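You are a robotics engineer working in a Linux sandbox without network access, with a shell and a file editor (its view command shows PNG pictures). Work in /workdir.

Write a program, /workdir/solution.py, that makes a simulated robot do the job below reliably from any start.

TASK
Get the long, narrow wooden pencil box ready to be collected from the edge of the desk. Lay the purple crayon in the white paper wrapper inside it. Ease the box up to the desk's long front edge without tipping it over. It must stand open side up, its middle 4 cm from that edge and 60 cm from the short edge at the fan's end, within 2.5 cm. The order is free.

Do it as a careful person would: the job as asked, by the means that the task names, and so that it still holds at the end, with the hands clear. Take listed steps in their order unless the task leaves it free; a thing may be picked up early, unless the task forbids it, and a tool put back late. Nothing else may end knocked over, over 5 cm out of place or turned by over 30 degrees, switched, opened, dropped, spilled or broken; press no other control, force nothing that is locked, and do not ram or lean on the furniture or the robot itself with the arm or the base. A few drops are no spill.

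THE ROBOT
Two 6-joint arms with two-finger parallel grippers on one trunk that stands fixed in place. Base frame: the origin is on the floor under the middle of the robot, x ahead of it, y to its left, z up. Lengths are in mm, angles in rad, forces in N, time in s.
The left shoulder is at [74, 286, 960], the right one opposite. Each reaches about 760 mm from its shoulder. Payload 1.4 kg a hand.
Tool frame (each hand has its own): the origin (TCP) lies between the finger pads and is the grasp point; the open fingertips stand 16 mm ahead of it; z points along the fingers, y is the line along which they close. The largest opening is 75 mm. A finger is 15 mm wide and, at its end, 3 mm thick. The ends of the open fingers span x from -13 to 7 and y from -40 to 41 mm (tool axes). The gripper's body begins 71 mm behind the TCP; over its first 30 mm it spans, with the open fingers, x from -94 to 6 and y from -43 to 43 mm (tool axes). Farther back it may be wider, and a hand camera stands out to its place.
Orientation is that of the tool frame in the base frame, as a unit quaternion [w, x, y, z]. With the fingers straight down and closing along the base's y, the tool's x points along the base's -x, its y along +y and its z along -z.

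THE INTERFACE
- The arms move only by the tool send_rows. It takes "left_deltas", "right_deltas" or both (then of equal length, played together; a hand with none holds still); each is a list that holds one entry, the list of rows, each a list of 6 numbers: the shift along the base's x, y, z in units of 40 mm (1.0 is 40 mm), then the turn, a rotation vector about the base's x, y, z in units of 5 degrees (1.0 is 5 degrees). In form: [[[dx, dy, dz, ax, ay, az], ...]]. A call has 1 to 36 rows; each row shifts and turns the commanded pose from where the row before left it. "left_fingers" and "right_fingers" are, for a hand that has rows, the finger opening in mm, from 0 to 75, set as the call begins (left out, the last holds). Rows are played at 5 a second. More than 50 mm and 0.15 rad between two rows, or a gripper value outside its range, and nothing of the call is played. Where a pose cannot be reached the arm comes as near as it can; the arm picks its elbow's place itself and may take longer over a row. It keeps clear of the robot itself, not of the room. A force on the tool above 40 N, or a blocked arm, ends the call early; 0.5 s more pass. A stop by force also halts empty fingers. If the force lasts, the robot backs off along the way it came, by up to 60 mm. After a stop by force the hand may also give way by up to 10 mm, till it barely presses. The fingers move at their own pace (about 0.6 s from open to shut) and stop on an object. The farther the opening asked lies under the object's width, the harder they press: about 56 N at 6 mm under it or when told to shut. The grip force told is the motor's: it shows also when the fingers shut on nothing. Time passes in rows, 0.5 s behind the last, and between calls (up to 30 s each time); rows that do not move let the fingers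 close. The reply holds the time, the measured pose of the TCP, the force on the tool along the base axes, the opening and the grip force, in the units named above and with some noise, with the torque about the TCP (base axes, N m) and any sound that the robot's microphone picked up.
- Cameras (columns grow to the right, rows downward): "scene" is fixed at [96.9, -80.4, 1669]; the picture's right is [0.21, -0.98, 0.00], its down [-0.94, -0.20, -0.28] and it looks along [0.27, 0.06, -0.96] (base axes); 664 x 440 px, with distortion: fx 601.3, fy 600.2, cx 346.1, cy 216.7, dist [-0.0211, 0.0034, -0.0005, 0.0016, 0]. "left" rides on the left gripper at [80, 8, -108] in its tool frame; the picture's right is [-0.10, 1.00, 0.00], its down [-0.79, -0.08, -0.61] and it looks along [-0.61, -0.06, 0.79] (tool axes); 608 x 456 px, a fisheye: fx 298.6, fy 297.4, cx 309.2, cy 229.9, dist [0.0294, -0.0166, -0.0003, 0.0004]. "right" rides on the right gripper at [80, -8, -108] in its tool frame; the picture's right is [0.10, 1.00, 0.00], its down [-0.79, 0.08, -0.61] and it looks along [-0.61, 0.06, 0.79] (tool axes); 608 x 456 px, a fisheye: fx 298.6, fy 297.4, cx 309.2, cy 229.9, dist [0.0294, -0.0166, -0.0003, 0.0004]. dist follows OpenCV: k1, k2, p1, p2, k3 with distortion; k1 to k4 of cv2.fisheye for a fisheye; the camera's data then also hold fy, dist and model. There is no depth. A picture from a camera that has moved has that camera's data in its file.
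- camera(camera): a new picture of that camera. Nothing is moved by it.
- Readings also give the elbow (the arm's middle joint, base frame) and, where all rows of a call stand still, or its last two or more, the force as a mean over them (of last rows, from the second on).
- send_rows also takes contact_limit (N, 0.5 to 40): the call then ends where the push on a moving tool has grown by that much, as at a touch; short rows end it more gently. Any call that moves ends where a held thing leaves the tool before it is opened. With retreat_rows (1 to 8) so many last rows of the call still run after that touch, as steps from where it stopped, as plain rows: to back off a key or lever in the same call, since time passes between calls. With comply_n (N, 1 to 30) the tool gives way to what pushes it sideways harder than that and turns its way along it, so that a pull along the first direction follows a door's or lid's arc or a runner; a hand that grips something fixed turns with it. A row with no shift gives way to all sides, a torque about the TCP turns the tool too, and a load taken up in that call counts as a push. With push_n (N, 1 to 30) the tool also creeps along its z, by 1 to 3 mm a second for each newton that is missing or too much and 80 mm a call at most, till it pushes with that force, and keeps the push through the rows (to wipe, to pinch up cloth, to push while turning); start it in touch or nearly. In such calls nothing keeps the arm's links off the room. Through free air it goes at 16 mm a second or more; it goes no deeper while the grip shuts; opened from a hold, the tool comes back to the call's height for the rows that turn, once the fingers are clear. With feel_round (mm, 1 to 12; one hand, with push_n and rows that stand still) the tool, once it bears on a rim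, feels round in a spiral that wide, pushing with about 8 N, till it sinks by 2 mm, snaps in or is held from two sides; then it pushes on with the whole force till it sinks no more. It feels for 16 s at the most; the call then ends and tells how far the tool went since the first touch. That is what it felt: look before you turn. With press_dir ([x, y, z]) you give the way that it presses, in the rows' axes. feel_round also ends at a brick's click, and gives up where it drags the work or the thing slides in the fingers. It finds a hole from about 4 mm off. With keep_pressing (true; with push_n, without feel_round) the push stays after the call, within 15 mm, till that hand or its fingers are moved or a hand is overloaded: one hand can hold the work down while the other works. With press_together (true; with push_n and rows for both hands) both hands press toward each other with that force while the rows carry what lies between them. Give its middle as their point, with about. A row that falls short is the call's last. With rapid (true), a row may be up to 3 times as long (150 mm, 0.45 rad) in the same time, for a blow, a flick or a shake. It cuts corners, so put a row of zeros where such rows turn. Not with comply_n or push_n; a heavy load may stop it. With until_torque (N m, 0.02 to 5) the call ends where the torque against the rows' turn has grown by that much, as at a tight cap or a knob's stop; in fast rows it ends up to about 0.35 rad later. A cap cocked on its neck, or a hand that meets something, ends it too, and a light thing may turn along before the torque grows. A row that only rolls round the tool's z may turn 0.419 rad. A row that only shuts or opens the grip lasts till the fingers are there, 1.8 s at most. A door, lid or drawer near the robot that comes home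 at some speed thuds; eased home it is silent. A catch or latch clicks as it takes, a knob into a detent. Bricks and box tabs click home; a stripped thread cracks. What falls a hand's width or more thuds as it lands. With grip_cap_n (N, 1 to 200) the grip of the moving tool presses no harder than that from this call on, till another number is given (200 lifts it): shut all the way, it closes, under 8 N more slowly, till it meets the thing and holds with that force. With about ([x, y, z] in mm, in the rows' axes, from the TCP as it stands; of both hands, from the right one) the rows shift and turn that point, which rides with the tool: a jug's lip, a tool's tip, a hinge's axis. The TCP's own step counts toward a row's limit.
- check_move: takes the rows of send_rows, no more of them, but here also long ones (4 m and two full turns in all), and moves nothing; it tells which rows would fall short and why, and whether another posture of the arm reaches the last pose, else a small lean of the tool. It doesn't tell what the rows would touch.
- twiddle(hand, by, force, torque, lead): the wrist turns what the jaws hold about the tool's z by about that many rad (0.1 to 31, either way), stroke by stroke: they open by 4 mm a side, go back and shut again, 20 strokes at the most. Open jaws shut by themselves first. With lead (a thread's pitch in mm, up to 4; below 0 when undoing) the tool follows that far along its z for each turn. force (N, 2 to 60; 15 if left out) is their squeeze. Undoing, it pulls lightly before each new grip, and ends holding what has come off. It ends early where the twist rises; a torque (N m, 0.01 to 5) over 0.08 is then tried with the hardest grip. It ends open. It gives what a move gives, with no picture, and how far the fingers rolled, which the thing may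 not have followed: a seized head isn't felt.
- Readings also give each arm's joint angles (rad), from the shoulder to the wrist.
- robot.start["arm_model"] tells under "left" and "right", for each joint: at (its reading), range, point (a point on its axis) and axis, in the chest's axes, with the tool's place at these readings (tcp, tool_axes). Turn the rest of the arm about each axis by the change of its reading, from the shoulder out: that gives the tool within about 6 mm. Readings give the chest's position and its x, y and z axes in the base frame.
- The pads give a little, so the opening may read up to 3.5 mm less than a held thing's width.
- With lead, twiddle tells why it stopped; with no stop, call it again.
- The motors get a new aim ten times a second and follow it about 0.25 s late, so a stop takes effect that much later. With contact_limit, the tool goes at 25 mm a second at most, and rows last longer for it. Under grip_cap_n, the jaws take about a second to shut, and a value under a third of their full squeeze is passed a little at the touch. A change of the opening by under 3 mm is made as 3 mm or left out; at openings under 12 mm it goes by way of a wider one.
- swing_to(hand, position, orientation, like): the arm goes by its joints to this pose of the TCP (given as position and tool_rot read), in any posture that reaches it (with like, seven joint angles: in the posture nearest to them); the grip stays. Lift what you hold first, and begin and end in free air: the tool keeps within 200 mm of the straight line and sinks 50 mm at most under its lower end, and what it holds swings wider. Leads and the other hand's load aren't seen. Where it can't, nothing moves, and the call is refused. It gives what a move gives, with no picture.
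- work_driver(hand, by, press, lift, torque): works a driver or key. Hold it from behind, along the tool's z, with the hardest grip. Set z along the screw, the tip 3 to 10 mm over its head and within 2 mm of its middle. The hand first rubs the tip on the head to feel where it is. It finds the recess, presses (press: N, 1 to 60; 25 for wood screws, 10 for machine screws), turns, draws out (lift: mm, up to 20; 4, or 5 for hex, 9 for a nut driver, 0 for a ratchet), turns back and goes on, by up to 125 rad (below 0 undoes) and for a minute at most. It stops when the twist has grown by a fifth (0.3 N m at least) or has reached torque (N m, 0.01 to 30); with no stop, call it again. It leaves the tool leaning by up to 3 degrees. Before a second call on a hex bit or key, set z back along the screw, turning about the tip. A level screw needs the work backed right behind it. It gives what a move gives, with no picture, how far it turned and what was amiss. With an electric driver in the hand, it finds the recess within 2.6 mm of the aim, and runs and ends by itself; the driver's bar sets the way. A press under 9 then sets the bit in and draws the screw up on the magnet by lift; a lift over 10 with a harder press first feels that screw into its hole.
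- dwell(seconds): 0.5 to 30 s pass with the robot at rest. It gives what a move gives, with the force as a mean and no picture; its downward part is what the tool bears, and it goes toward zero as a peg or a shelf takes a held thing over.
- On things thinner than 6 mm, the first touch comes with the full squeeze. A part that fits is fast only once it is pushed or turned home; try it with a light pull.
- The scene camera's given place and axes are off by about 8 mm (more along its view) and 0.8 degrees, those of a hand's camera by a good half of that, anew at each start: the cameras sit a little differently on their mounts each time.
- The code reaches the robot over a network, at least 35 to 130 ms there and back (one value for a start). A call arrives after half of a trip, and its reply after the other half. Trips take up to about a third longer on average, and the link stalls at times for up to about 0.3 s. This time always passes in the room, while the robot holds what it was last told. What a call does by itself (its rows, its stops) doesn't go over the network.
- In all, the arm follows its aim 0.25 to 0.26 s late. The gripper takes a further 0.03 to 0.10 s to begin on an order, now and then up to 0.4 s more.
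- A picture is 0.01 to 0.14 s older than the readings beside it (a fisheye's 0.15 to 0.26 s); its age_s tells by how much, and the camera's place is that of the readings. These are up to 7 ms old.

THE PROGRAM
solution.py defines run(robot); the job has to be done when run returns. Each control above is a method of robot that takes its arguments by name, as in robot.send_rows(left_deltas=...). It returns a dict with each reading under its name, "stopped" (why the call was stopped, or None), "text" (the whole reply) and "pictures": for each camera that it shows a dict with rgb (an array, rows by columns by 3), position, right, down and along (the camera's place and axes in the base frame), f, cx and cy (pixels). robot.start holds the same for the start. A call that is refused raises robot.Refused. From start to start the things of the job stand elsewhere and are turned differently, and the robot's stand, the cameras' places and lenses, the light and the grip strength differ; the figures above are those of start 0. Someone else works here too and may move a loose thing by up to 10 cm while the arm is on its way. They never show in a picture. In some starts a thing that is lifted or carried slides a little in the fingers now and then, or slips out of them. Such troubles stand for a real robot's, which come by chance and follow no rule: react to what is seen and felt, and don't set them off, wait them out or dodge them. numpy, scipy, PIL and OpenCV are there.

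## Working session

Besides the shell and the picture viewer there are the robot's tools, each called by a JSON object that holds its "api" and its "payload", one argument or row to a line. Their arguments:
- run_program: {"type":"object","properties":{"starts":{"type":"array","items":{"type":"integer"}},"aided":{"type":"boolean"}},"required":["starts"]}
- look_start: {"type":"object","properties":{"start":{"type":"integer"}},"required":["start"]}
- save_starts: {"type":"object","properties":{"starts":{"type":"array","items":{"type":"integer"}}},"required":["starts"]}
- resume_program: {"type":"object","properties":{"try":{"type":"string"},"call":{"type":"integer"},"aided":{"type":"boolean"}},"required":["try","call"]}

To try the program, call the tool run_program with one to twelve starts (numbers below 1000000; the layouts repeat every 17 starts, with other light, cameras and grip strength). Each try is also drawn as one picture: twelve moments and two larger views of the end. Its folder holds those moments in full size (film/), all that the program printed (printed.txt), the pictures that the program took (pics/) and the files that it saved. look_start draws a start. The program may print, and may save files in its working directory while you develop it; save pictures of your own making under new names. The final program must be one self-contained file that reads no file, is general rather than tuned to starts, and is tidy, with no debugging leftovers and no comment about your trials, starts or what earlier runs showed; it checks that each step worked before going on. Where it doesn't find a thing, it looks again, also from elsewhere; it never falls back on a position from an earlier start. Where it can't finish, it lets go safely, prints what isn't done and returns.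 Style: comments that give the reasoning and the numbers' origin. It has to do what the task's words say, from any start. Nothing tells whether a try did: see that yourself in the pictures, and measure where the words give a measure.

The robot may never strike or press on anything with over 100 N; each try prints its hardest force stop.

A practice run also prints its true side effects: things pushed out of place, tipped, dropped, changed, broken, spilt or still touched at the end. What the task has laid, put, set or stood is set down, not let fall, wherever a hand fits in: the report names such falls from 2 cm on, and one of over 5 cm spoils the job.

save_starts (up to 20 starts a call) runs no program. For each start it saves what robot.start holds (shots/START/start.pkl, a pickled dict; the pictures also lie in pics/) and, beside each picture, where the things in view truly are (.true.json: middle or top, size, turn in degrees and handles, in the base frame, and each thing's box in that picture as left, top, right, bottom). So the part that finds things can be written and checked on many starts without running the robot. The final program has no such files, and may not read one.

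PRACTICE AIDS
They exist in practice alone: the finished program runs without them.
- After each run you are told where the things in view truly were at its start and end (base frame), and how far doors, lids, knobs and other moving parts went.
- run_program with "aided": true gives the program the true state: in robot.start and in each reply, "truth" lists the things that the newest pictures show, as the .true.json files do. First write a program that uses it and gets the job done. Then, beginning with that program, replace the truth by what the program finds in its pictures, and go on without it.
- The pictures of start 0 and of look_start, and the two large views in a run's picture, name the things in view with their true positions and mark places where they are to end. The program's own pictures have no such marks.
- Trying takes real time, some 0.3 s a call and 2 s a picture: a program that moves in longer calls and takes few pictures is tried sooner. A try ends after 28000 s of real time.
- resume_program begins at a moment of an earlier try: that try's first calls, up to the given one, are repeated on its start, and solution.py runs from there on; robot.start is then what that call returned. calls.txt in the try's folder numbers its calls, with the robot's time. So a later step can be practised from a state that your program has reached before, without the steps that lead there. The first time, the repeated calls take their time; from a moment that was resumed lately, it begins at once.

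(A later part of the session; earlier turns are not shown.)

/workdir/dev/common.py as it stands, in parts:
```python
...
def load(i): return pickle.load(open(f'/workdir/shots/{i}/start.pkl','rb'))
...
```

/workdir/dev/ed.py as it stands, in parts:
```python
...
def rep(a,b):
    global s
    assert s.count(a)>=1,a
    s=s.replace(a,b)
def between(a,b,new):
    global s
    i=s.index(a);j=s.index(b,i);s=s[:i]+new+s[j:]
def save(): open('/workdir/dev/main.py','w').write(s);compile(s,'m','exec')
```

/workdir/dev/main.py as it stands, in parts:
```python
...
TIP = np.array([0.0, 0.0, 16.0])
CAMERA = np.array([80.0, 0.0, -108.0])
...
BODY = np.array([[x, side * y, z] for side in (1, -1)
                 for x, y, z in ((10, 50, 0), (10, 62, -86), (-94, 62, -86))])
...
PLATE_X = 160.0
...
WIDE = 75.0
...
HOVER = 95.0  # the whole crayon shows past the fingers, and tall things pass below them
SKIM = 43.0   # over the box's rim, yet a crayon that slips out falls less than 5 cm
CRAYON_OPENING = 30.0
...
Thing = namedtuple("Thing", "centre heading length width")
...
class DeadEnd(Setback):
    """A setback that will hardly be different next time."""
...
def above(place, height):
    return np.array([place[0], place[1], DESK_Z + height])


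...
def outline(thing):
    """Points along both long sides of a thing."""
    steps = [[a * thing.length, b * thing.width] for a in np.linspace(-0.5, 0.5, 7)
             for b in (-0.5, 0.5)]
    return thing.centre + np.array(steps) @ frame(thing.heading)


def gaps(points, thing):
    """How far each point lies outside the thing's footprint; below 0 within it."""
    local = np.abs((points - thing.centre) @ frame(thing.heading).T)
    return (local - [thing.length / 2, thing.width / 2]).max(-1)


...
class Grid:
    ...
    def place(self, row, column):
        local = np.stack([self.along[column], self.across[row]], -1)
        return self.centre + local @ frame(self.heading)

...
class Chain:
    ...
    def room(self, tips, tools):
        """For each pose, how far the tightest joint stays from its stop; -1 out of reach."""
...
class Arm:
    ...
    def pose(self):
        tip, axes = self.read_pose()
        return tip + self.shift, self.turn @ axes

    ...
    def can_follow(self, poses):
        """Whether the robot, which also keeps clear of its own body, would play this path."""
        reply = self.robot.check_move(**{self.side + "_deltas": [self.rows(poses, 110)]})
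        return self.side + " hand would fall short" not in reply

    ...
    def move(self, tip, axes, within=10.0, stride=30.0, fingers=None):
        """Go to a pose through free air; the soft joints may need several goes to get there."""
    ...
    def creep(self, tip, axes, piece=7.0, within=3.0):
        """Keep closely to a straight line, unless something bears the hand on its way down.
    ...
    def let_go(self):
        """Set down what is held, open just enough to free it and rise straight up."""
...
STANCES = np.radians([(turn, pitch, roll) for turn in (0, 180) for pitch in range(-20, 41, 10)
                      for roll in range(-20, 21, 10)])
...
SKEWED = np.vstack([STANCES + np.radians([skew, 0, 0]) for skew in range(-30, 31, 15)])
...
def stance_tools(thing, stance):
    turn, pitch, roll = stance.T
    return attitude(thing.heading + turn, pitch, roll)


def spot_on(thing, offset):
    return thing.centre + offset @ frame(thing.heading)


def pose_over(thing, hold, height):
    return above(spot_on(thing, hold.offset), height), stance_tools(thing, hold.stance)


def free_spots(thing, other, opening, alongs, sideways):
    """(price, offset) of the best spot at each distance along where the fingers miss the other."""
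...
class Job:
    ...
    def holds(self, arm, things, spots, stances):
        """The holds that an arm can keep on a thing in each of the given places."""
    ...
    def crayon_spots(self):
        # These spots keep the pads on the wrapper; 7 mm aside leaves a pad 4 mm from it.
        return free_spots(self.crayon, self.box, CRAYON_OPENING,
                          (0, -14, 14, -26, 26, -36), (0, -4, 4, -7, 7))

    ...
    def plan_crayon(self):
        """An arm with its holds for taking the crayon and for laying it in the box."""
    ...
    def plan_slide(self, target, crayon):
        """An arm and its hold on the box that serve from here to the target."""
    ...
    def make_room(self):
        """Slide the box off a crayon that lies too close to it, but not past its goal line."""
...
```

```bash
cd /workdir && sed -n 820,1200p dev/main.py
```

```text
    return thing.centre + offset @ frame(thing.heading)


def pose_over(thing, hold, height):
    return above(spot_on(thing, hold.offset), height), stance_tools(thing, hold.stance)


def free_spots(thing, other, opening, alongs, sideways):
    """(price, offset) of the best spot at each distance along where the fingers miss the other."""
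    def priced(offset):
        # Up to the rim's height a finger is about 40 mm long and, on average, 6 mm thick.
        fingers = Thing(spot_on(thing, offset), thing.heading, 40, opening + 12)
        gap = np.inf
        if other:
            # The fingers stay either outside the other thing or, if that is the box, within it.
            distances = gaps(outline(fingers), other)
            gap = max(distances.min(), -BOX_WALL - distances.max())
        price = np.abs(offset) @ [0.003, 0.025] + 0.06 * max(10 - gap, 0)
        return price if gap > 0 else np.inf, offset

    spots = [min((priced(np.array([along, aside])) for aside in sideways), key=lambda spot: spot[0])
             for along in alongs]
    return [spot for spot in spots if spot[0] < np.inf]


def follow(old, new):
    """A new sighting with its heading taken the same way round as before."""
    return new._replace(heading=old.heading + wrap(new.heading - old.heading, np.pi))


# ---------------------------------------------------------------- the job

class Job:
    def __init__(self, robot):
        self.robot = robot
        self.arms = [Arm(robot, side) for side in ("left", "right")]
        self.chart = self.lift = self.goal = self.inward = self.box = self.crayon = None
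        self.drift = np.zeros(2)  # with lift, the correction to the scene camera's stated place
        self.tried = []    # the place and attitude of each grip so far
        self.mirages = []  # places where a close look showed no crayon after all
        self.shifts_left = 3

    # ---- looking

    def clear_hands(self):
        for arm in self.arms:
            arm.park()

    def take_stock(self):
        """With both hands out of the way, find the box and the crayon anew."""
        self.clear_hands()
        picture = self.robot.camera(camera="scene")["pictures"]["scene"]
        self.chart = View(picture).moved([*self.drift, self.lift or 0])
        # The box is first sought lying as it did before, or along the desk.
        along = self.box.heading if self.box else across_grain(self.chart, REACH[0]) + np.pi / 2
        box = find_box(self.chart, *REACH, along) or find_box(self.chart, *REACH)
        if box and self.lift is None:
            self.lift = chart_lift(self.chart, box)
            self.chart = self.chart.moved([0, 0, self.lift])
            box = find_box(self.chart, box.centre, 15, box.heading)
        self.box = box
        self.crayon = self.spot_crayon(self.chart, self.mirages)
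        if not (self.box and self.crayon):
            self.look_around()

    def spot_crayon(self, view, mirages=()):
        # From afar, the desk's pale edge looks a little like the crayon; hence the high bar.
        crayon = find_crayon(view, *REACH, 0.63)
        if crayon and all(np.linalg.norm(crayon.centre - place) > 15 for place in mirages):
            return crayon
        # In the box it may lie in a wall's shadow, but nothing else there resembles it.
        crayon = self.box and find_crayon(view, self.box.centre, 60, 0.4)
        return crayon if crayon and lies_in(crayon, self.box) else None

    def look_around(self):
        """Search with the hands' cameras, which see behind walls and under the robot's plate."""
        # First along the box, then along the plate's edge, then out over the desk.
        sights = [self.box[:2]] if self.box else []
        sights += [(np.array(place), axis) for place, axis in (
            ([290, 170], np.pi / 2), ([290, -90], np.pi / 2), ([450, 250], 0), ([480, -50], 0))]
        for place, axis in sights:
            arm = min(self.arms, key=lambda arm: np.linalg.norm(place - arm.shoulder))
            heading = axis if unit(axis) @ (place - arm.shoulder) > 0 else axis + np.pi
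            try:
                self.aim_camera(arm, place - 130 * unit(heading), heading)
                view = arm.look(self.chart, self.box or Thing(REACH[0], 0, 0, 0))
                self.box = self.box or find_box(view, *REACH)
                self.crayon = self.crayon or self.spot_crayon(view)
            except Setback as setback:
                print("While searching:", setback)
            arm.park()
            if self.box and self.crayon:
                return
        raise DeadEnd("the " + ("crayon" if self.box else "box") + " is nowhere to be seen")

    def see_crayon(self, view):
        """The crayon in a hand's first close view, which also tells if it was moved meanwhile."""
        seen = find_crayon(view, self.crayon.centre, 45)
        if not seen:
            self.mirages.append(self.crayon.centre)
            raise Setback("the crayon is not where it was seen")
        return follow(self.crayon, seen)

    def see_box(self, view, near, radius):
        seen = find_box(view, near, radius, self.box.heading, box_score, 0.38)
        if not seen:
            return None
        # The ends show poorly from close by, so a small change lengthwise is not believed.
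        along = unit(seen.heading) @ (seen.centre - near)
        return seen._replace(centre=seen.centre - along * unit(seen.heading) * (abs(along) < 20))

    def surveys(self, origin, offsets, inward):
        """Measure the goal with the right hand's camera; the scene camera misses the corner."""
        arm = self.arms[1]
        for offset in offsets:
            try:
                self.aim_camera(arm, origin + offset @ frame(inward), inward)
                view = arm.look(self.chart, self.box)
                yield Survey(*measure_goal(view, self.chart, self.box.centre, inward), arm.shift)
            except Setback as setback:
                print("While measuring:", setback)

    def find_goal(self):
        # From 330 mm up, a view takes in both the box and the corner.  The first ones stand
        # well back; once the corner is known, views from over the edge measure it better.
        far = ([-320, -250], [-380, -350], [-260, -400], [-380, -150])
        close = ([-120, -210], [-120, -160], [-170, -260], [-200, -190], [-220, -230])
        near = self.box.centre
        rough = next(self.surveys(near, far, across_grain(self.chart, near)), None)
        surveys, agreeing = [], []
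        for survey in self.surveys(rough.goal, close, rough.inward) if rough else ():
            surveys.append(survey)
            middle = np.median([survey.goal for survey in surveys], 0)
            agreeing = [survey for survey in surveys if np.linalg.norm(survey.goal - middle) < 8]
            if len(agreeing) >= 3:
                break
        if len(agreeing) < 2:
            raise DeadEnd("the desk's edges could not be measured")
        goal, self.inward, shift = (np.mean(values, 0) for values in zip(*agreeing))
        # What the arm's corrections have in common is the scene camera's own error.
        self.drift = -shift[:2]
        self.goal = goal + self.drift

    @staticmethod
    def aim_camera(arm, eye, inward):
        """Bring a camera 330 mm over a place, or as near to it as the arm comfortably gets."""
        axes = attitude(inward, np.radians(10))
        # Standing back costs less accuracy than standing to one side.
        retreats = np.mgrid[-300:1:20, -240:241:30].reshape(2, -1).T
        retreats = retreats[np.argsort(np.linalg.norm(retreats * [1, 1.8], axis=1))]
        tips = np.array([above(place, 330) for place in eye + retreats @ frame(inward)])
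        tips += axes @ (TIP - CAMERA)
        room = arm.chain.room(tips - arm.shift, np.tile(arm.turn.T @ axes, (len(tips), 1, 1)))
        arm.move(tips[np.argmax(room > 0.08)], axes, within=30)

    # ---- planning

    def holds(self, arm, things, spots, stances):
        """The holds that an arm can keep on a thing in each of the given places."""
        holds = []
        for price, offset in spots:
            cost = price + leaning(stances)
            for thing in things:
                cost += arm.strain(spot_on(thing, offset), stance_tools(thing, stances))
            # A thing that is still where it was tried calls for another spot, then another stance.
            tools = stance_tools(things[0], stances)
            for place, axes in self.tried:
                distance = np.linalg.norm(spot_on(things[0], offset) - place)
                alike = angle_between(tools, axes) < 0.1
                cost += 0.2 * (distance < 12) + 0.25 * (distance < 45) * alike
            holds += [Hold(cost[i], offset, stances[i]) for i in np.flatnonzero(cost < np.inf)]
        return holds

    def crayon_spots(self):
        # These spots keep the pads on the wrapper; 7 mm aside leaves a pad 4 mm from it.
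        return free_spots(self.crayon, self.box, CRAYON_OPENING,
                          (0, -14, 14, -26, 26, -36), (0, -4, 4, -7, 7))

    def crayon_holds(self, arm):
        """Holds on the crayon, the dearer the less bare wood there is under the fingers."""
        grid = Grid(self.crayon.centre, self.crayon.heading, 80, 80, 1)
        image = blur(self.chart.flatten(grid, DESK_Z)[0], 3)
        # Over so small a patch the wood varies by less than 0.08 in hue and 0.45 in brightness.
        image -= np.median(image, (0, 1))
        covered = (np.abs(image @ YELLOW) > 0.08) | (np.abs(image @ GREEN) > 0.45)
        # Above its tip a finger widens, in the direction that the camera faces.
        under = np.array([[along, aside] for along in range(-12, 34, 5)
                          for aside in (-26, -17, 17, 26)])
        for hold in self.holds(arm, [self.crayon], self.crayon_spots(), SKEWED):
            columns, rows = (80 + hold.offset + under @ frame(hold.stance[0])).astype(int).T
            yield hold._replace(cost=hold.cost + 1.5 * covered[rows, columns].mean())

    def plan_crayon(self):
        """An arm with its holds for taking the crayon and for laying it in the box."""
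        plans, berths = [], [(0, np.array([along, 0])) for along in (-24, 0, 24)]
        for arm in self.arms:
            lays = self.holds(arm, [self.box], berths, STANCES)
            for take in self.crayon_holds(arm):
                options = []
                # The crayon stays level only if the pitch is the same for both.
                for lay in (lay for lay in lays if lay.stance[1] == take.stance[1]):
                    held, laid = (hold.offset[0] * np.sign(np.cos(hold.stance[0]))
                                  for hold in (take, lay))
                    # The box has 50 mm to spare at either end; 20 of them are kept for errors.
                    # Short of the box's middle, the camera still sees the end behind the fingers.
                    if abs(held - laid) <= 30:
                        options.append((take.cost + lay.cost + 0.006 * laid, arm, take, lay))
                plans += sorted(options, key=lambda plan: plan[0])[:2]
        for _, arm, take, lay in sorted(plans, key=lambda plan: plan[0])[:40]:
            stops = ((self.crayon, take, HOVER), (self.crayon, take, 0), (self.crayon, take, SKIM),
                     (self.box, lay, SKIM), (self.box, lay, 0), (self.box, lay, HOVER))
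            if arm.can_follow([pose_over(*stop) for stop in stops]):
                self.tried.append((spot_on(self.crayon, take.offset), pose_over(*stops[0])[1]))
                return arm, take, lay
        raise DeadEnd("no arm reaches both the crayon and the box")

    def plan_slide(self, target, crayon):
        """An arm and its hold on the box that serve from here to the target."""
        spots = free_spots(self.box, crayon, WIDE, (0, -35, 35, -70, 70), (0,))
        # A hand rolled any farther would tilt the box as it grips.
        stances = STANCES[np.abs(STANCES[:, 2]) < np.radians(15)]
        plans = [(arm, hold) for arm in self.arms
                 for hold in self.holds(arm, [self.box, target], spots, stances)]
        for arm, hold in sorted(plans, key=lambda plan: plan[1].cost)[:40]:
            stops = ((self.box, hold, HOVER), (self.box, hold, 0),
                     (target, hold, 0), (target, hold, HOVER))
            if arm.can_follow([pose_over(*stop) for stop in stops]):
                self.tried.append((spot_on(self.box, hold.offset), pose_over(*stops[0])[1]))
                return arm, hold
        raise DeadEnd("no arm reaches both the box and its goal")

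    # ---- handling

    def line_up(self, arm, find, thing, hold, within):
        """Steer the fingertips over a spot of a thing by sight; gives the thing as last seen."""
        # The fingers have room for over twice the miss that is aimed for.
        for leniency in np.linspace(1, 2, 6):
            arm.creep(*pose_over(thing, hold, SKIM), 30, within)
            view = arm.look(self.chart, self.box)
            # With a load the hand follows a thing that was moved; empty, it starts afresh.
            stray = 130 if arm.holding else 25
            seen = find(view, thing.centre, stray + 10)
            if not seen or np.linalg.norm(seen.centre - thing.centre) > stray:
                raise Setback("a thing is no longer where it was")
            thing = follow(thing, seen)
            (tip, axes), (aim, aimed_axes) = arm.pose(), pose_over(thing, hold, SKIM)
            along, aside = frame(thing.heading) @ (tip - aim)[:2]
            # Only the miss across the thing is critical.
            misses = abs(aside) / within, abs(along) / 6, angle_between(axes, aimed_axes) / 0.06
            if max(misses) < leniency and abs(tip[2] - aim[2]) < 8:
                return thing
        raise Setback("the hand does not come to rest over the thing")

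    def lay_crayon(self):
        arm, take, lay = self.plan_crayon()
        arm.move(*pose_over(self.crayon, take, HOVER), within=25)
        crayon = self.see_crayon(arm.look(self.chart, self.box))
        # Askew, the fingers' 20 mm of breadth take up some of the opening.
        arm.set_fingers(CRAYON_OPENING + 20 * abs(wrap(take.stance[0], np.pi)))
        crayon = self.line_up(arm, find_crayon, crayon, take, 3.0)

        place, axes = pose_over(crayon, take, SKIM)
        # A leaning hand rests on a corner, with the middle of its tips up to 11 mm high.
        if arm.touch_down(place, axes, 0) > 14:
            raise Setback("the fingers came down on something beside the crayon")
        # Closing lifts the lower finger of a leaning hand, so the desk is felt for once more.
        # The cap makes the fingers close slowly, lest they flick the crayon away.
        arm.set_fingers(2 * CRAYON_WIDTH, grip_cap_n=CRAYON_GRIP)
        arm.press_down()
        arm.grip(CRAYON_WIDTH, CRAYON_GRIP)
        arm.creep(place, axes)

        try:
            # Halfway, the height is checked again, since the arm's error changes as it goes.
            berth, laying_axes = pose_over(self.box, lay, SKIM)
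            arm.creep((place + berth) / 2, laying_axes, 40, 6)
            arm.look(self.chart, self.box)
            box = self.line_up(arm, self.see_box, self.box, lay, 4.0)
            if arm.touch_down(*pose_over(box, lay, 0), BOX_WALL) > BOX_HEIGHT - 8:
                raise Setback("the crayon came down on the box's rim")
        except Setback:
            if arm.holding:
                # The place it came from is known to be free.
                arm.creep(above(arm.pose()[0], SKIM), arm.pose()[1])
                arm.creep(place, axes, 40, 6)
            raise
        arm.holding = False
        arm.let_go()

    def slide_box(self, target, crayon=None):
        """Hold the box by its long sides and slide it over the desk, past a crayon if given."""
        target = follow(self.box, target)
        arm, hold = self.plan_slide(target, crayon)
        arm.move(*pose_over(self.box, hold, HOVER), within=25)
        view = arm.look(self.chart, self.box)
        seen = self.see_box(view, self.box.centre, 45)
        if not seen:
            raise Setback("the box is not where it was seen")
        if crayon:
            self.see_crayon(view)
        box = self.line_up(arm, self.see_box, follow(self.box, seen), hold, 2.5)

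        # 10 mm up, the tips clear cloth and paper and still hold most of the wall.
        arm.creep(*pose_over(box, hold, 10))
        if arm.height() > 18:
            raise Setback("the fingers came down on something beside the box")
        arm.grip(BOX_WIDTH, BOX_GRIP)
        # The scene camera judges the result, so a small gap between the two views is carried over.
        if np.linalg.norm(box.centre - self.box.centre) < 20:
            target = target._replace(centre=target.centre + box.centre - self.box.centre)
        arm.creep(*pose_over(target, hold, arm.height()), 20, 2.5)
        arm.let_go()

    def make_room(self):
        """Slide the box off a crayon that lies too close to it, but not past its goal line."""
        self.shifts_left -= 1
        if self.shifts_left < 0:
            raise DeadEnd("the fingers find no room round the crayon")
        ahead = unit(self.inward)
        moves = [self.box._replace(centre=self.box.centre + 30 * unit(self.inward + angle))
                 for angle in np.arange(8) * np.pi / 4]
        moves = [box for box in moves if (box.centre - self.goal) @ ahead > -CLOSE_ENOUGH]
        self.slide_box(max(moves, key=lambda box: gaps(outline(self.crayon), box).mean()),
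                       self.crayon)

    def undone(self):
        """What the last look at the desk leaves to be done."""
        left = []
        if not (self.box and self.crayon and lies_in(self.crayon, self.box)):
            left.append("the crayon is not in the box")
        if not self.box or self.goal is None or (
                np.linalg.norm(self.box.centre - self.goal) > CLOSE_ENOUGH):
            left.append("the box is not at its place by the edge")
        return left

    def next_step(self):
        # The crayon goes first: it may lie in the box's way, and the box is safer inland.
        if self.goal is None:
            self.find_goal()
        elif lies_in(self.crayon, self.box):
            self.slide_box(self.box._replace(centre=self.goal, heading=self.inward + np.pi / 2))
        elif self.crayon_spots():
            self.lay_crayon()
        else:
            self.make_room()


def run(robot):
    job, dead_ends = Job(robot), 0
    # Three steps do the job; the rest are for setbacks.  Each is judged by the next look.
    for steps_left in range(15, -1, -1):
        try:
            job.take_stock()
            if not job.undone() or not steps_left:
                break
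            job.next_step()
        except (Setback, robot.Refused) as setback:
            print("Setback:", setback)
            dead_ends += isinstance(setback, DeadEnd)
            if dead_ends == 4:
                break
    try:
        job.clear_hands()
    except (Setback, robot.Refused) as setback:
        print("While clearing the hands:", setback)
    undone = job.undone()
    print("Not done: " + "; ".join(undone) + "." if undone else
          "Done: the crayon lies in the box, and the box stands at its place by the edge.")
```

```bash
cd /workdir/dev && cat t28.py && cat replay.py && cat wrap.py && cat t19.py && ls ../runs | tail -20 && cat ../runs/018_start124/trace.txt | cut -c1-200 | tail -40
```

```text
from replay import *
np.set_printoptions(precision=2,suppress=True,linewidth=200)
arms=[Arm(FakeRobot(),s) for s in('left','right')];print(arms[0].chain.range.T,arms[0].chain.point)
for c in ((178,263),(152,251),(152,113),(123,222),(123,142),(112,182)):
    cr=Thing(np.array(c,float),np.radians(125),92,8);spot=spot_on(cr,np.array([-36,0]))
    for name,sk,ro in (('now',30,20),('skew60',60,20),('roll30',30,30),('hook',90,45)):
        st=np.radians([(t+s,p,r) for t in(0,180) for s in range(-sk,sk+1,15) for p in range(-30,46,10) for r in range(-ro,ro+1,10 if ro<45 else 15)]);o=''
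        tools=stance_tools(cr,st);ok0=(((np.vstack([BODY[[1,2,4,5]],CAMERA])-TIP)@tools[:,2].T).min(0)>30)
        for arm in arms:
            fp=spot[0]+(tools[:,0]@(np.vstack([BODY[[1,2,4,5]],CAMERA])-TIP).T).min(1)-PLATE_X
            room=np.minimum(arm.chain.room(above(spot,0),tools),arm.chain.room(above(spot,SKIM),tools));v=np.where((room>0.1)&ok0,fp,-999);i=v.argmax()
            o+=' %s %4.0f %s'%(arm.side[0],v[i],np.degrees(st[i]).round())
        print(c,spot.round(),name,o)
from pics import *
exec(open('/workdir/dev/main.py').read())
S0=load(0)
def tool_of(p,side):
    q=S0['pictures'][side];w,x,y,z=S0[side+'_tool_rot'];A=Rotation.from_quat([x,y,z,w]).as_matrix()
    C0=View(q).axes;C=View(p).axes;axes=C@C0.T@A
    return np.array(p['position'])-axes@(A.T@(np.array(q['position'])-S0[side+'_position'])),axes
class FakeRobot:
    start=S0
    def camera(s,camera): return {'pictures':{camera:s.pic}}
def look(arm,p,chart,box,opening=75):
    tcp,axes=tool_of(p,arm.side);x,y,z,w=Rotation.from_matrix(axes).as_quat()
    arm.reading={arm.side+'_position':tcp,arm.side+'_tool_rot':[w,x,y,z],arm.side+'_opening':opening};arm.robot.pic=p
    return arm.look(chart,box)
import time,pickle,numpy as np
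exec(compile(open('/workdir/dev/main.py').read(),'main.py','exec'))
import os
if os.path.exists('/workdir/dev/force.py'): exec(open('/workdir/dev/force.py').read())
_F=open('trace.txt','w');_T={};_L=[];_t0=time.process_time()
def tr(*a): print('%5.1f'%(time.process_time()-_t0),*a,file=_F,flush=True)
def r1(x): return np.round(np.asarray(x,float),1).tolist()
def _upd(r):
    _T.update({t['name']+('T' if 'top' in t else ''):t for t in r.get('truth',[]) or []})
_search=search
def search(view,h,score,size,c,rad,hs,step):
    b=_search(view,h,score,size,c,rad,hs,step)
    if step in(0.7,0.5) and rad>2:
        n='pencil box' if step==0.7 else 'crayon';t=_T.get(n)
        tr('   find',n,'%.2f'%b[0],r1(b[1]),r1(np.degrees(b[2])),'' if not t else 'vs truth %s %.1f'%(r1(b[1]-t['centre'][:2]),np.degrees(wrap(b[2]-np.radians(t['yaw']),np.pi))))
    return b
_register=register
def register(v,c,n,d):
    w,a=_register(v,c,n,d);tr('   reg doubt',d,'agree %.2f'%a,r1(w.position-v.position),r1(np.degrees(Rotation.from_matrix(w.axes@v.axes.T).as_rotvec())));return w,a
_mount=mount_error
def mount_error(*a):
    m,c=_mount(*a);tr('   mount',r1(m),'%.2f'%c);return m,c
_mg=measure_goal
def measure_goal(v,c,n,i):
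    g,i2=_mg(v,c,n,i);s=''
    if 'walnut deskT' in _T:
        d=_T['walnut deskT'];Fm=frame(np.radians(d['yaw']));s='err uv %s cam %s'%(r1(Fm@(g-n+_B[0]-d['top'][:2])+[360,340]),r1(Fm@(v.position[:2]-d['top'][:2])))
    tr('  GOAL',r1(g),r1(np.degrees(i2)),r1(np.degrees(i)),s);return g,i2
_B=[None]
def _wrapm(cls,name,fmt):
    f=getattr(cls,name)
    def g(self,*a,**k):
        try: r=f(self,*a,**k)
        except Exception as e:
            if name in('next_step','take_stock'): tr('EXC',repr(e))
            raise
        s=fmt(self,r,*a,**k)
        if s: tr(s)
        return r
    setattr(cls,name,g)
_rows=Arm.rows
def rows(self,poses,stride): self.aim=poses[-1];return _rows(self,poses,stride)
Arm.rows=rows
def fs(s,r,rows,fingers=None,**k):
    tip,ax=s.pose();m=any(any(x) for x in rows)
    e='aim %s %s err %s %s'%(r1(s.aim[0]-[0,0,760]),r1(np.degrees(angles_of(s.aim[1]))),r1(tip-s.aim[0]),r1(np.degrees(Rotation.from_matrix(ax@s.aim[1].T).as_rotvec()))) if m else 'still h %.1f'%s.height()
    return ' %s t%.0f n%d %s F%s o%.1f %s'%(s.side[0],s.reading['time'],len(rows),e,r1(s.reading[s.side+'_force']),s.opening,(r or '')[:60])
_wrapm(Arm,'send',lambda *a,**k:'     '+fs(*a,**k))
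_wrapm(Arm,'touch_down',lambda s,r,*a:'  touch h %.1f F%s'%(r,r1(s.reading[s.side+'_force'])))
_wrapm(Arm,'grip',lambda s,r,*a:'  grip o %.1f h %.1f'%(s.opening,s.height()))
_wrapm(Arm,'look',lambda s,r,*a:'  look shift %s turn %s h %.1f'%(r1(s.shift),r1(np.degrees(Rotation.from_matrix(s.turn).as_rotvec())),s.height()))
_wrapm(Arm,'can_follow',lambda s,r,*a:'' if r else '  cannot follow '+s.side)
def fstock(s,r):
    if 'pencil box' in _T: _B[0]=np.array(_T['pencil box']['centre'][:2])
    return 'STOCK lift %s %s boxerr %s'%(s.lift,s.undone(),None if s.goal is None else r1(frame(s.inward)@(s.box.centre-s.goal)))
_wrapm(Job,'take_stock',fstock)
_wrapm(Job,'next_step',lambda s,r:'')
_wrapm(Job,'plan_crayon',lambda s,r,*a:'PLAN crayon %s %s %s %s'%(r[0].side,(r1(np.degrees(r[1].stance)),r1(r[1].offset)),r1(np.degrees(r[2].stance)),r[2].offset))
_wrapm(Job,'plan_slide',lambda s,r,*a:'PLAN slide %s %s %s'%(r[0].side,r1(np.degrees(r[1].stance)),r[1].offset))
class _R:
    def __init__(s,r): s.r=r;s.start=r.start;s.Refused=r.Refused;s.last=r.start;_upd(r.start)
    def check_move(s,**k): return s.r.check_move(**k)
    def send_rows(s,**k): s.last=s.r.send_rows(**k);_upd(s.last);return s.last
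    def camera(s,camera):
        r=s.r.camera(camera=camera);_upd(r);tr('  pic',len(_L),camera)
        _L.append(dict(cam=camera,pic=r['pictures'][camera],truth=dict(_T),read={k:v for k,v in s.last.items() if k not in('pictures','truth')}));return r
_run=run
def run(robot):
    try: _run(_R(robot))
    finally: pickle.dump(_L,open('log.pkl','wb'))
from common import *
exec(open('main.py').read())
class R:
    def __init__(s,i): s.start=load(i)
    def check_move(s,**k): return {}
def holds(self,arm): return self.holds(arm,[self.crayon],self.crayon_spots(),SKEWED)
Job.crayon_holds=holds
def job(i):
    T=truth(i);c=T['crayon'];b=T['pencil box'];o=''
    for a in np.radians(np.arange(0,360,30)):
        j=Job(R(i));j.box=Thing(np.array(b['centre'][:2]),np.radians(b['yaw']),200,60)
        j.crayon=Thing(np.array(c['centre'][:2])+80*unit(a),np.radians(c['yaw']),92,8)
        if gaps(outline(j.crayon),j.box).min()<0: o+='   . ';continue
        if j.crayon.centre[0]>300 and j.crayon.centre[0]<520: o+='   + ';continue
        try: arm,take,lay=j.plan_crayon();o+=' %s%.1f'%(arm.side[0],take.cost)
        except Setback: o+=' NONE'
    return '%2d %s %4d'%(i,c['centre'][:2],c['yaw'])+o
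from multiprocessing import Pool
print('\n'.join(Pool(2).map(job,range(17))))
016_start13
016_start14
016_start15
016_start16
016_start7
016_start8
017_start102
017_start103
017_start104
017_start105
017_start106
017_start107
017_start108
017_start109
018_start104
018_start121
018_start124
018_start138
018_start14
018_start141
 74.2    find crayon 0.57 [177.4, 261.5] 116.0 vs truth [-0.6, -1.5] -10.0
 74.5    find crayon 0.06 [295.1, 71.2] 137.0 vs truth [117.1, -191.8] 11.0
 74.5       l t161 n16 aim [332.2, 65.9, 221.8] [-45.4, 10.0, 0.0] err [1.1, 1.3, 1.5] [-0.3, 0.0, 0.1] F[-3.3, 3.4, -2.6] o74.8 
 74.5   pic 15 left
 74.7    mount [3.1, 6.2, 1.1] 0.84
 79.6    reg doubt 1.0 agree 0.33 [-1.8, 3.5, 3.6] [1.8, 3.7, 2.4]
 79.6   look shift [-5.7, 9.4, -2.7] turn [1.8, 3.7, 2.4] h 220.6
 82.3    find crayon 0.28 [165.5, 75.9] 43.0 vs truth [-12.5, -187.1] -83.0
 82.6    find crayon 0.06 [299.9, 63.6] 315.0 vs truth [121.9, -199.4] 9.0
 82.6       l t173 n17 aim [250.0, 480.0, 225.0] [-0.0, -0.0, 0.0] err [-1.2, -1.7, -0.7] [0.3, 0.1, 0.6] F[-2.5, -2.2, -1.5] o74.8 
 82.6       l t177 n17 aim [290.0, 199.7, 221.8] [-90.0, 10.0, 0.0] err [-0.9, 3.9, -1.3] [0.6, 0.2, 0.4] F[-1.9, 1.8, -1.4] o74.8 
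 82.6   pic 16 left
 82.8    mount [6.7, 4.5, -5.3] 0.61
 87.8    reg doubt 1.0 agree 0.33 [-7.0, 4.6, -0.8] [0.8, 3.4, 2.7]
 87.8   look shift [-8.6, 5.4, -1.3] turn [0.8, 3.4, 2.7] h 219.2
 90.7    find crayon 0.93 [172.5, 258.8] 125.0 vs truth [-5.5, -4.2] -1.0
 90.7       l t188 n17 aim [250.0, 480.0, 225.0] [-0.0, -0.0, 0.0] err [2.7, -3.9, -0.5] [-0.1, -0.8, -1.0] F[-3.4, -2.4, -2.3] o74.8 
 90.7 STOCK lift 3.5261044176707266 ['the crayon is not in the box', 'the box is not at its place by the edge'] boxerr [123.0, 50.9]
 90.9 EXC DeadEnd('no arm reaches both the crayon and the box')
 90.9   pic 17 scene
 91.4    find pencil box 0.87 [353.1, 44.8] 134.6 vs truth [-2.9, -2.2] -0.4
 94.2    find crayon 0.57 [177.4, 261.5] 116.0 vs truth [-0.6, -1.5] -10.0
 94.4    find crayon 0.07 [304.1, 64.0] 311.0 vs truth [126.1, -199.0] 5.0
 94.4       l t195 n16 aim [332.2, 65.9, 221.8] [-45.4, 10.0, 0.0] err [-0.7, 2.1, 1.4] [-0.0, 0.3, 0.1] F[-3.1, 2.8, -2.1] o74.8 
 94.4   pic 18 left
 94.6    mount [2.5, 5.9, 0.9] 0.85
 99.2    reg doubt 1.0 agree 0.33 [-1.4, 2.3, 3.9] [1.8, 3.7, 2.4]
 99.2   look shift [-5.3, 8.3, -2.5] turn [1.8, 3.7, 2.4] h 220.7
102.0    find crayon 0.29 [167.8, 79.5] 38.0 vs truth [-10.2, -183.5] -88.0
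102.2    find crayon 0.06 [300.1, 63.6] 315.0 vs truth [122.1, -199.4] 9.0
102.2       l t206 n16 aim [250.0, 480.0, 225.0] [-0.0, -0.0, 0.0] err [0.5, -1.6, -1.4] [0.5, 0.2, 0.3] F[2.3, 0.5, -0.4] o74.8 
102.2       l t210 n17 aim [290.0, 199.7, 221.8] [-90.0, 10.0, 0.0] err [-2.0, 2.4, 0.3] [0.4, 0.2, 0.2] F[-1.1, 1.7, -1.2] o74.8 
102.2   pic 19 left
102.4    mount [7.8, 4.2, -7.5] 0.61
107.5    reg doubt 1.0 agree 0.32 [-8.4, 6.2, -0.6] [0.8, 3.3, 2.7]
107.5   look shift [-9.9, 7.0, -1.1] turn [0.8, 3.3, 2.7] h 221.0
110.2    find crayon 0.93 [171.4, 260.5] 125.0 vs truth [-6.6, -2.5] -1.0
110.2       l t222 n17 aim [250.0, 480.0, 225.0] [-0.0, -0.0, 0.0] err [1.3, -2.4, 0.6] [0.2, -1.0, -1.1] F[-2.0, -1.3, -1.8] o74.8 
110.2 STOCK lift 3.5261044176707266 ['the crayon is not in the box', 'the box is not at its place by the edge'] boxerr [123.0, 50.9]
110.4 EXC DeadEnd('no arm reaches both the crayon and the box')
```

```bash
cd /workdir/dev && cat > t29.py <<'E'
from common import *
exec(open('main.py').read())
np.set_printoptions(precision=2,suppress=True,linewidth=200)
class R:
    def __init__(s,i): s.start=load(i)
    def check_move(s,**k): return {}
j=Job(R(5))
j.box=Thing(np.array([353.,45]),np.radians(134.6),200,60)
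for c in ((178,263),(172,259),(152,251),(152,113)):
  j.crayon=Thing(np.array(c,float),np.radians(125),92,8)
  print('crayon',c)
  for arm in j.arms:
    hs=j.holds(arm,[j.crayon],j.crayon_spots(),SKEWED)
    print(arm.side,'takes',len(hs),[(round(h.cost,2),h.offset.tolist(),np.degrees(h.stance).round().tolist()) for h in sorted(hs,key=lambda h:h.cost)[:6]])
    lays=j.holds(arm,[j.box],[(0,np.array([a,0])) for a in (-24,0,24)],STANCES)
    print('   lay pitches',sorted({(round(np.degrees(h.stance[0])),round(np.degrees(h.stance[1]))) for h in lays}))
    for st in np.radians([[195,-20,-20],[180,-20,-20],[210,-20,-20],[-30,40,0],[-30,40,20],[-30,40,-20]]):
        tools=stance_tools(j.crayon,st[None]);place=spot_on(j.crayon,np.array([-36,0]))
        fp=place[0]+(tools[:,0]@(np.vstack([BODY,CAMERA])-TIP).T)-PLATE_X
        outward=(place-arm.shoulder)/np.linalg.norm(place-arm.shoulder)
        print('   ',np.degrees(st),fp[0].round(),[arm.chain.room(t,tools).round(2) for t in (above(place+20*outward,SKIM),above(place+20*outward,0),above(place,HOVER))])
E
python t29.py
```

```text
crayon (178, 263)
left takes 10 [(np.float64(1.64), [-36, 0], [210.0, -20.0, 0.0]), (np.float64(1.79), [-36, 0], [210.0, -20.0, -10.0]), (np.float64(1.81), [-36, 0], [195.0, -20.0, -10.0]), (np.float64(1.93), [-26, 0], [210.0, -20.0, -10.0]), (np.float64(1.96), [-36, 0], [195.0, -10.0, -20.0]), (np.float64(2.06), [-36, 0], [195.0, -20.0, -20.0])]
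   lay pitches [(180, -10), (180, 0), (180, 10), (180, 20), (180, 30), (180, 40)]
    [195. -20. -20.] [ 70. 117. 184.   9.  43. 110.  45.] [array([0.53]), array([0.69]), array([0.36])]
    [180. -20. -20.] [ 80. 129. 175.   3.  33.  79.  60.] [array([0.51]), array([0.66]), array([0.34])]
    [210. -20. -20.] [ 58. 101. 184.  18.  51. 135.  30.] [array([0.58]), array([0.74]), array([0.4])]
    [-30.  40.   0.] [-10. -17. -24.  90. 107. 100.  51.] [array([-0.49]), array([-0.49]), array([-0.52])]
    [-30.  40.  20.] [ -5.  11.  27.  89. 128. 143.  66.] [array([-0.2]), array([-0.2]), array([-0.21])]
    [-30.  40. -20.] [ -9. -37. -67.  85.  79.  49.  36.] [array([-0.88]), array([-0.88]), array([-0.94])]
right takes 0 []
   lay pitches [(0, -20), (0, -10), (0, 0), (0, 10), (0, 20), (0, 30), (0, 40), (180, -20), (180, -10), (180, 0), (180, 10), (180, 20), (180, 30), (180, 40)]
    [195. -20. -20.] [ 70. 117. 184.   9.  43. 110.  45.] [array([-1.]), array([-1.]), array([-1.])]
    [180. -20. -20.] [ 80. 129. 175.   3.  33.  79.  60.] [array([-1.]), array([-1.]), array([-1.])]
    [210. -20. -20.] [ 58. 101. 184.  18.  51. 135.  30.] [array([-1.]), array([-1.]), array([-1.])]
    [-30.  40.   0.] [-10. -17. -24.  90. 107. 100.  51.] [array([1.21]), array([1.13]), array([1.19])]
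    [-30.  40.  20.] [ -5.  11.  27.  89. 128. 143.  66.] [array([0.97]), array([0.97]), array([0.96])]
    [-30.  40. -20.] [ -9. -37. -67.  85.  79.  49.  36.] [array([1.27]), array([1.17]), array([1.41])]
crayon (172, 259)
left takes 3 [(np.float64(1.97), [-36, 0], [210.0, -20.0, -10.0]), (np.float64(2.25), [-36, 0], [210.0, -20.0, -20.0]), (np.float64(2.39), [-26, 0], [210.0, -20.0, -20.0])]
   lay pitches [(180, -10), (180, 0), (180, 10), (180, 20), (180, 30), (180, 40)]
    [195. -20. -20.] [ 64. 111. 178.   3.  37. 104.  39.] [array([0.55]), array([0.7]), array([0.37])]
    [180. -20. -20.] [ 74. 123. 169.  -3.  27.  73.  54.] [array([0.52]), array([0.67]), array([0.35])]
    [210. -20. -20.] [ 52.  95. 178.  12.  45. 129.  24.] [array([0.59]), array([0.75]), array([0.41])]
    [-30.  40.   0.] [-16. -23. -30.  84. 101.  94.  45.] [array([-0.53]), array([-0.53]), array([-0.55])]
    [-30.  40.  20.] [-11.   5.  21.  83. 122. 137.  60.] [array([-0.22]), array([-0.22]), array([-0.23])]
    [-30.  40. -20.] [-15. -43. -73.  79.  73.  43.  30.] [array([-0.92]), array([-0.92]), array([-0.98])]
right takes 0 []
   lay pitches [(0, -20), (0, -10), (0, 0), (0, 10), (0, 20), (0, 30), (0, 40), (180, -20), (180, -10), (180, 0), (180, 10), (180, 20), (180, 30), (180, 40)]
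    [195. -20. -20.] [ 64. 111. 178.   3.  37. 104.  39.] [array([-1.]), array([-1.]), array([-1.])]
    [180. -20. -20.] [ 74. 123. 169.  -3.  27.  73.  54.] [array([-1.]), array([-1.]), array([-1.])]
    [210. -20. -20.] [ 52.  95. 178.  12.  45. 129.  24.] [array([-1.]), array([-1.]), array([-1.])]
    [-30.  40.   0.] [-16. -23. -30.  84. 101.  94.  45.] [array([1.23]), array([1.15]), array([1.21])]
    [-30.  40.  20.] [-11.   5.  21.  83. 122. 137.  60.] [array([0.97]), array([0.97]), array([0.97])]
    [-30.  40. -20.] [-15. -43. -73.  79.  73.  43.  30.] [array([1.29]), array([1.19]), array([1.4])]
crayon (152, 251)
left takes 0 []
   lay pitches [(180, -10), (180, 0), (180, 10), (180, 20), (180, 30), (180, 40)]
    [195. -20. -20.] [ 44.  91. 158. -17.  17.  84.  19.] [array([0.59]), array([0.75]), array([0.4])]
    [180. -20. -20.] [ 54. 103. 149. -23.   7.  53.  34.] [array([0.55]), array([0.71]), array([0.37])]
    [210. -20. -20.] [ 32.  75. 158.  -8.  25. 109.   4.] [array([0.64]), array([0.77]), array([0.44])]
    [-30.  40.   0.] [-36. -43. -50.  64.  81.  74.  25.] [array([-0.62]), array([-0.62]), array([-0.64])]
    [-30.  40.  20.] [-31. -15.   1.  63. 102. 117.  40.] [array([-0.29]), array([-0.29]), array([-0.29])]
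    [-30.  40. -20.] [-35. -63. -93.  59.  53.  23.  10.] [array([-1.04]), array([-1.04]), array([-1.08])]
right takes 0 []
   lay pitches [(0, -20), (0, -10), (0, 0), (0, 10), (0, 20), (0, 30), (0, 40), (180, -20), (180, -10), (180, 0), (180, 10), (180, 20), (180, 30), (180, 40)]
    [195. -20. -20.] [ 44.  91. 158. -17.  17.  84.  19.] [array([-1.]), array([-1.]), array([-1.])]
    [180. -20. -20.] [ 54. 103. 149. -23.   7.  53.  34.] [array([-1.]), array([-1.]), array([-1.])]
    [210. -20. -20.] [ 32.  75. 158.  -8.  25. 109.   4.] [array([-1.]), array([-1.]), array([-1.])]
    [-30.  40.   0.] [-36. -43. -50.  64.  81.  74.  25.] [array([1.28]), array([1.19]), array([1.25])]
    [-30.  40.  20.] [-31. -15.   1.  63. 102. 117.  40.] [array([0.99]), array([0.99]), array([0.98])]
    [-30.  40. -20.] [-35. -63. -93.  59.  53.  23.  10.] [array([1.32]), array([1.22]), array([1.34])]
crayon (152, 113)
left takes 0 []
   lay pitches [(180, -10), (180, 0), (180, 10), (180, 20), (180, 30), (180, 40)]
    [195. -20. -20.] [ 44.  91. 158. -17.  17.  84.  19.] [array([0.54]), array([0.67]), array([0.4])]
    [180. -20. -20.] [ 54. 103. 149. -23.   7.  53.  34.] [array([0.43]), array([0.56]), array([0.31])]
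    [210. -20. -20.] [ 32.  75. 158.  -8.  25. 109.   4.] [array([0.67]), array([0.81]), array([0.5])]
    [-30.  40.   0.] [-36. -43. -50.  64.  81.  74.  25.] [array([-0.85]), array([-0.85]), array([-1.])]
    [-30.  40.  20.] [-31. -15.   1.  63. 102. 117.  40.] [array([-0.52]), array([-0.52]), array([-1.])]
    [-30.  40. -20.] [-35. -63. -93.  59.  53.  23.  10.] [array([-0.96]), array([-0.96]), array([-0.94])]
right takes 0 []
   lay pitches [(0, -20), (0, -10), (0, 0), (0, 10), (0, 20), (0, 30), (0, 40), (180, -20), (180, -10), (180, 0), (180, 10), (180, 20), (180, 30), (180, 40)]
    [195. -20. -20.] [ 44.  91. 158. -17.  17.  84.  19.] [array([0.31]), array([0.34]), array([0.21])]
    [180. -20. -20.] [ 54. 103. 149. -23.   7.  53.  34.] [array([0.08]), array([0.08]), array([0.09])]
    [210. -20. -20.] [ 32.  75. 158.  -8.  25. 109.   4.] [array([0.09]), array([0.19]), array([0.02])]
    [-30.  40.   0.] [-36. -43. -50.  64.  81.  74.  25.] [array([0.85]), array([0.82]), array([0.85])]
    [-30.  40.  20.] [-31. -15.   1.  63. 102. 117.  40.] [array([0.92]), array([0.92]), array([0.91])]
    [-30.  40. -20.] [-35. -63. -93.  59.  53.  23.  10.] [array([0.71]), array([0.69]), array([0.7])]
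```

```bash
cd /workdir/dev && cp main.py main_v18.py && cat ed.py && python - <<'E'
from ed import *
rep('''        """An arm with its holds for taking the crayon and for laying it in the box."""''',
'''        """An arm with its holds for taking the crayon and for laying it in the box, or None."""''')
rep('''        raise DeadEnd("no arm reaches both the crayon and the box")
''','''        return None
''')
between('    def plan_slide(self, target, crayon):','    # ---- handling','''    def plan_shift(self, thing, target, spots, stances):
        """An arm and its hold on a thing that serve from where it is to the target."""
        plans = [(arm, hold) for arm in self.arms
                 for hold in self.holds(arm, [thing, target], spots, stances)]
        for arm, hold in sorted(plans, key=lambda plan: plan[1].cost)[:40]:
            stops = ((thing, hold, HOVER), (thing, hold, 0),
                     (target, hold, 0), (target, hold, HOVER))
            if arm.can_follow([pose_over(*stop) for stop in stops]):
                self.tried.append((spot_on(thing, hold.offset), pose_over(*stops[0])[1]))
                return arm, hold
        raise DeadEnd("no arm reaches both a thing and the place for it")

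''')
save()
E
grep -n "# ---- handling" -A3 main.py
```

```text
s=open('/workdir/dev/main.py').read()
def rep(a,b):
    global s
    assert s.count(a)>=1,a
    s=s.replace(a,b)
def between(a,b,new):
    global s
    i=s.index(a);j=s.index(b,i);s=s[:i]+new+s[j:]
def save(): open('/workdir/dev/main.py','w').write(s);compile(s,'m','exec')
1048:    # ---- handling
1049-
1050-    def line_up(self, arm, find, thing, hold, within):
1051-        """Steer the fingertips over a spot of a thing by sight; gives the thing as last seen."""
```

```bash
cd /workdir/dev && python - <<'E'
from ed import *
rep('''    def lay_crayon(self):
        arm, take, lay = self.plan_crayon()
        arm.move(''','''    def take_crayon(self, arm, take):
        """Grip the crayon and lift it; gives the hand's pose."""
        arm.move(''')
rep('''        arm.creep(place, axes)

        try:
            # Halfway''','''        arm.creep(place, axes)
        return place, axes

    def fetch_crayon(self):
        """Bring the crayon 50 mm nearer to the box, where there are more ways to take it."""
        way = self.box.centre - self.crayon.centre
        target = self.crayon._replace(centre=self.crayon.centre + 50 * way / np.linalg.norm(way))
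        if gaps(outline(target), self.box).min() < CRAYON_OPENING:
            raise DeadEnd("no arm reaches both the crayon and the box")
        arm, take = self.plan_shift(self.crayon, target, self.crayon_spots(), SKEWED)
        self.take_crayon(arm, take)
        arm.creep(*pose_over(target, take, SKIM), 40, 6)
        arm.let_go()

    def lay_crayon(self, arm, take, lay):
        place, axes = self.take_crayon(arm, take)
        try:
            # Halfway''')
rep('''        arm, hold = self.plan_slide(target, crayon)
''','''        spots = free_spots(self.box, crayon, WIDE, (0, -35, 35, -70, 70), (0,))
        # A hand rolled any farther would tilt the box as it grips.
        stances = STANCES[np.abs(STANCES[:, 2]) < np.radians(15)]
        arm, hold = self.plan_shift(self.box, target, spots, stances)
''')
rep('''        elif self.crayon_spots():
            self.lay_crayon()
        else:
            self.make_room()
''','''        elif not self.crayon_spots():
            self.make_room()
        elif plan := self.plan_crayon():
            self.lay_crayon(*plan)
        else:
            self.fetch_crayon()
''')
save()
E
python --version
sed -i "s/^_wrapm(Job,'plan_crayon',lambda s,r,\*a:'PLAN/_wrapm(Job,'plan_crayon',lambda s,r,*a:'PLAN none' if r is None else 'PLAN/; s/_wrapm(Job,'plan_slide'/_wrapm(Job,'plan_shift'/" wrap.py; grep -n "plan_" wrap.py; cat ../solution.py; ls force.py; cat res.py
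```

```text
Python 3.13.15
58:_wrapm(Job,'plan_crayon',lambda s,r,*a:'PLAN none' if r is None else 'PLAN crayon %s %s %s %s'%(r[0].side,(r1(np.degrees(r[1].stance)),r1(r[1].offset)),r1(np.degrees(r[2].stance)),r[2].offset))
59:_wrapm(Job,'plan_shift',lambda s,r,*a:'PLAN slide %s %s %s'%(r[0].side,r1(np.degrees(r[1].stance)),r[1].offset))
exec(open('/workdir/dev/wrap.py').read())
import sys,glob,re,pickle,numpy as np
for d in sorted(glob.glob(f'/workdir/runs/{sys.argv[1]}_start*'),key=lambda d:int(d.split('start')[1])):
    T=open(d+'/trace.txt').read().splitlines();print('==',d.split('start')[1])
    g=[l.split('GOAL')[1] for l in T if 'GOAL' in l]
    print('  goal',[re.search(r'uv (\[.*?\])',l).group(1) if 'uv' in l else l.split(']')[0] for l in g])
    print('  ',' | '.join(re.sub(r'\s+',' ',l[6:]).replace('.0,',',').replace('.0]',']') for l in T if re.search('PLAN|EXC|touch|grip|cannot',l)))
    f=lambda n:[float(l.split(n)[1].split()[0]) for l in T if n in l]
    print('   box',f('find pencil box'),'\n   crayon',f('find crayon'),'\n   agree',f('agree'),T[-1].split('boxerr')[-1],T[-1][:6])ls: cannot access 'force.py': No such file or directory
```

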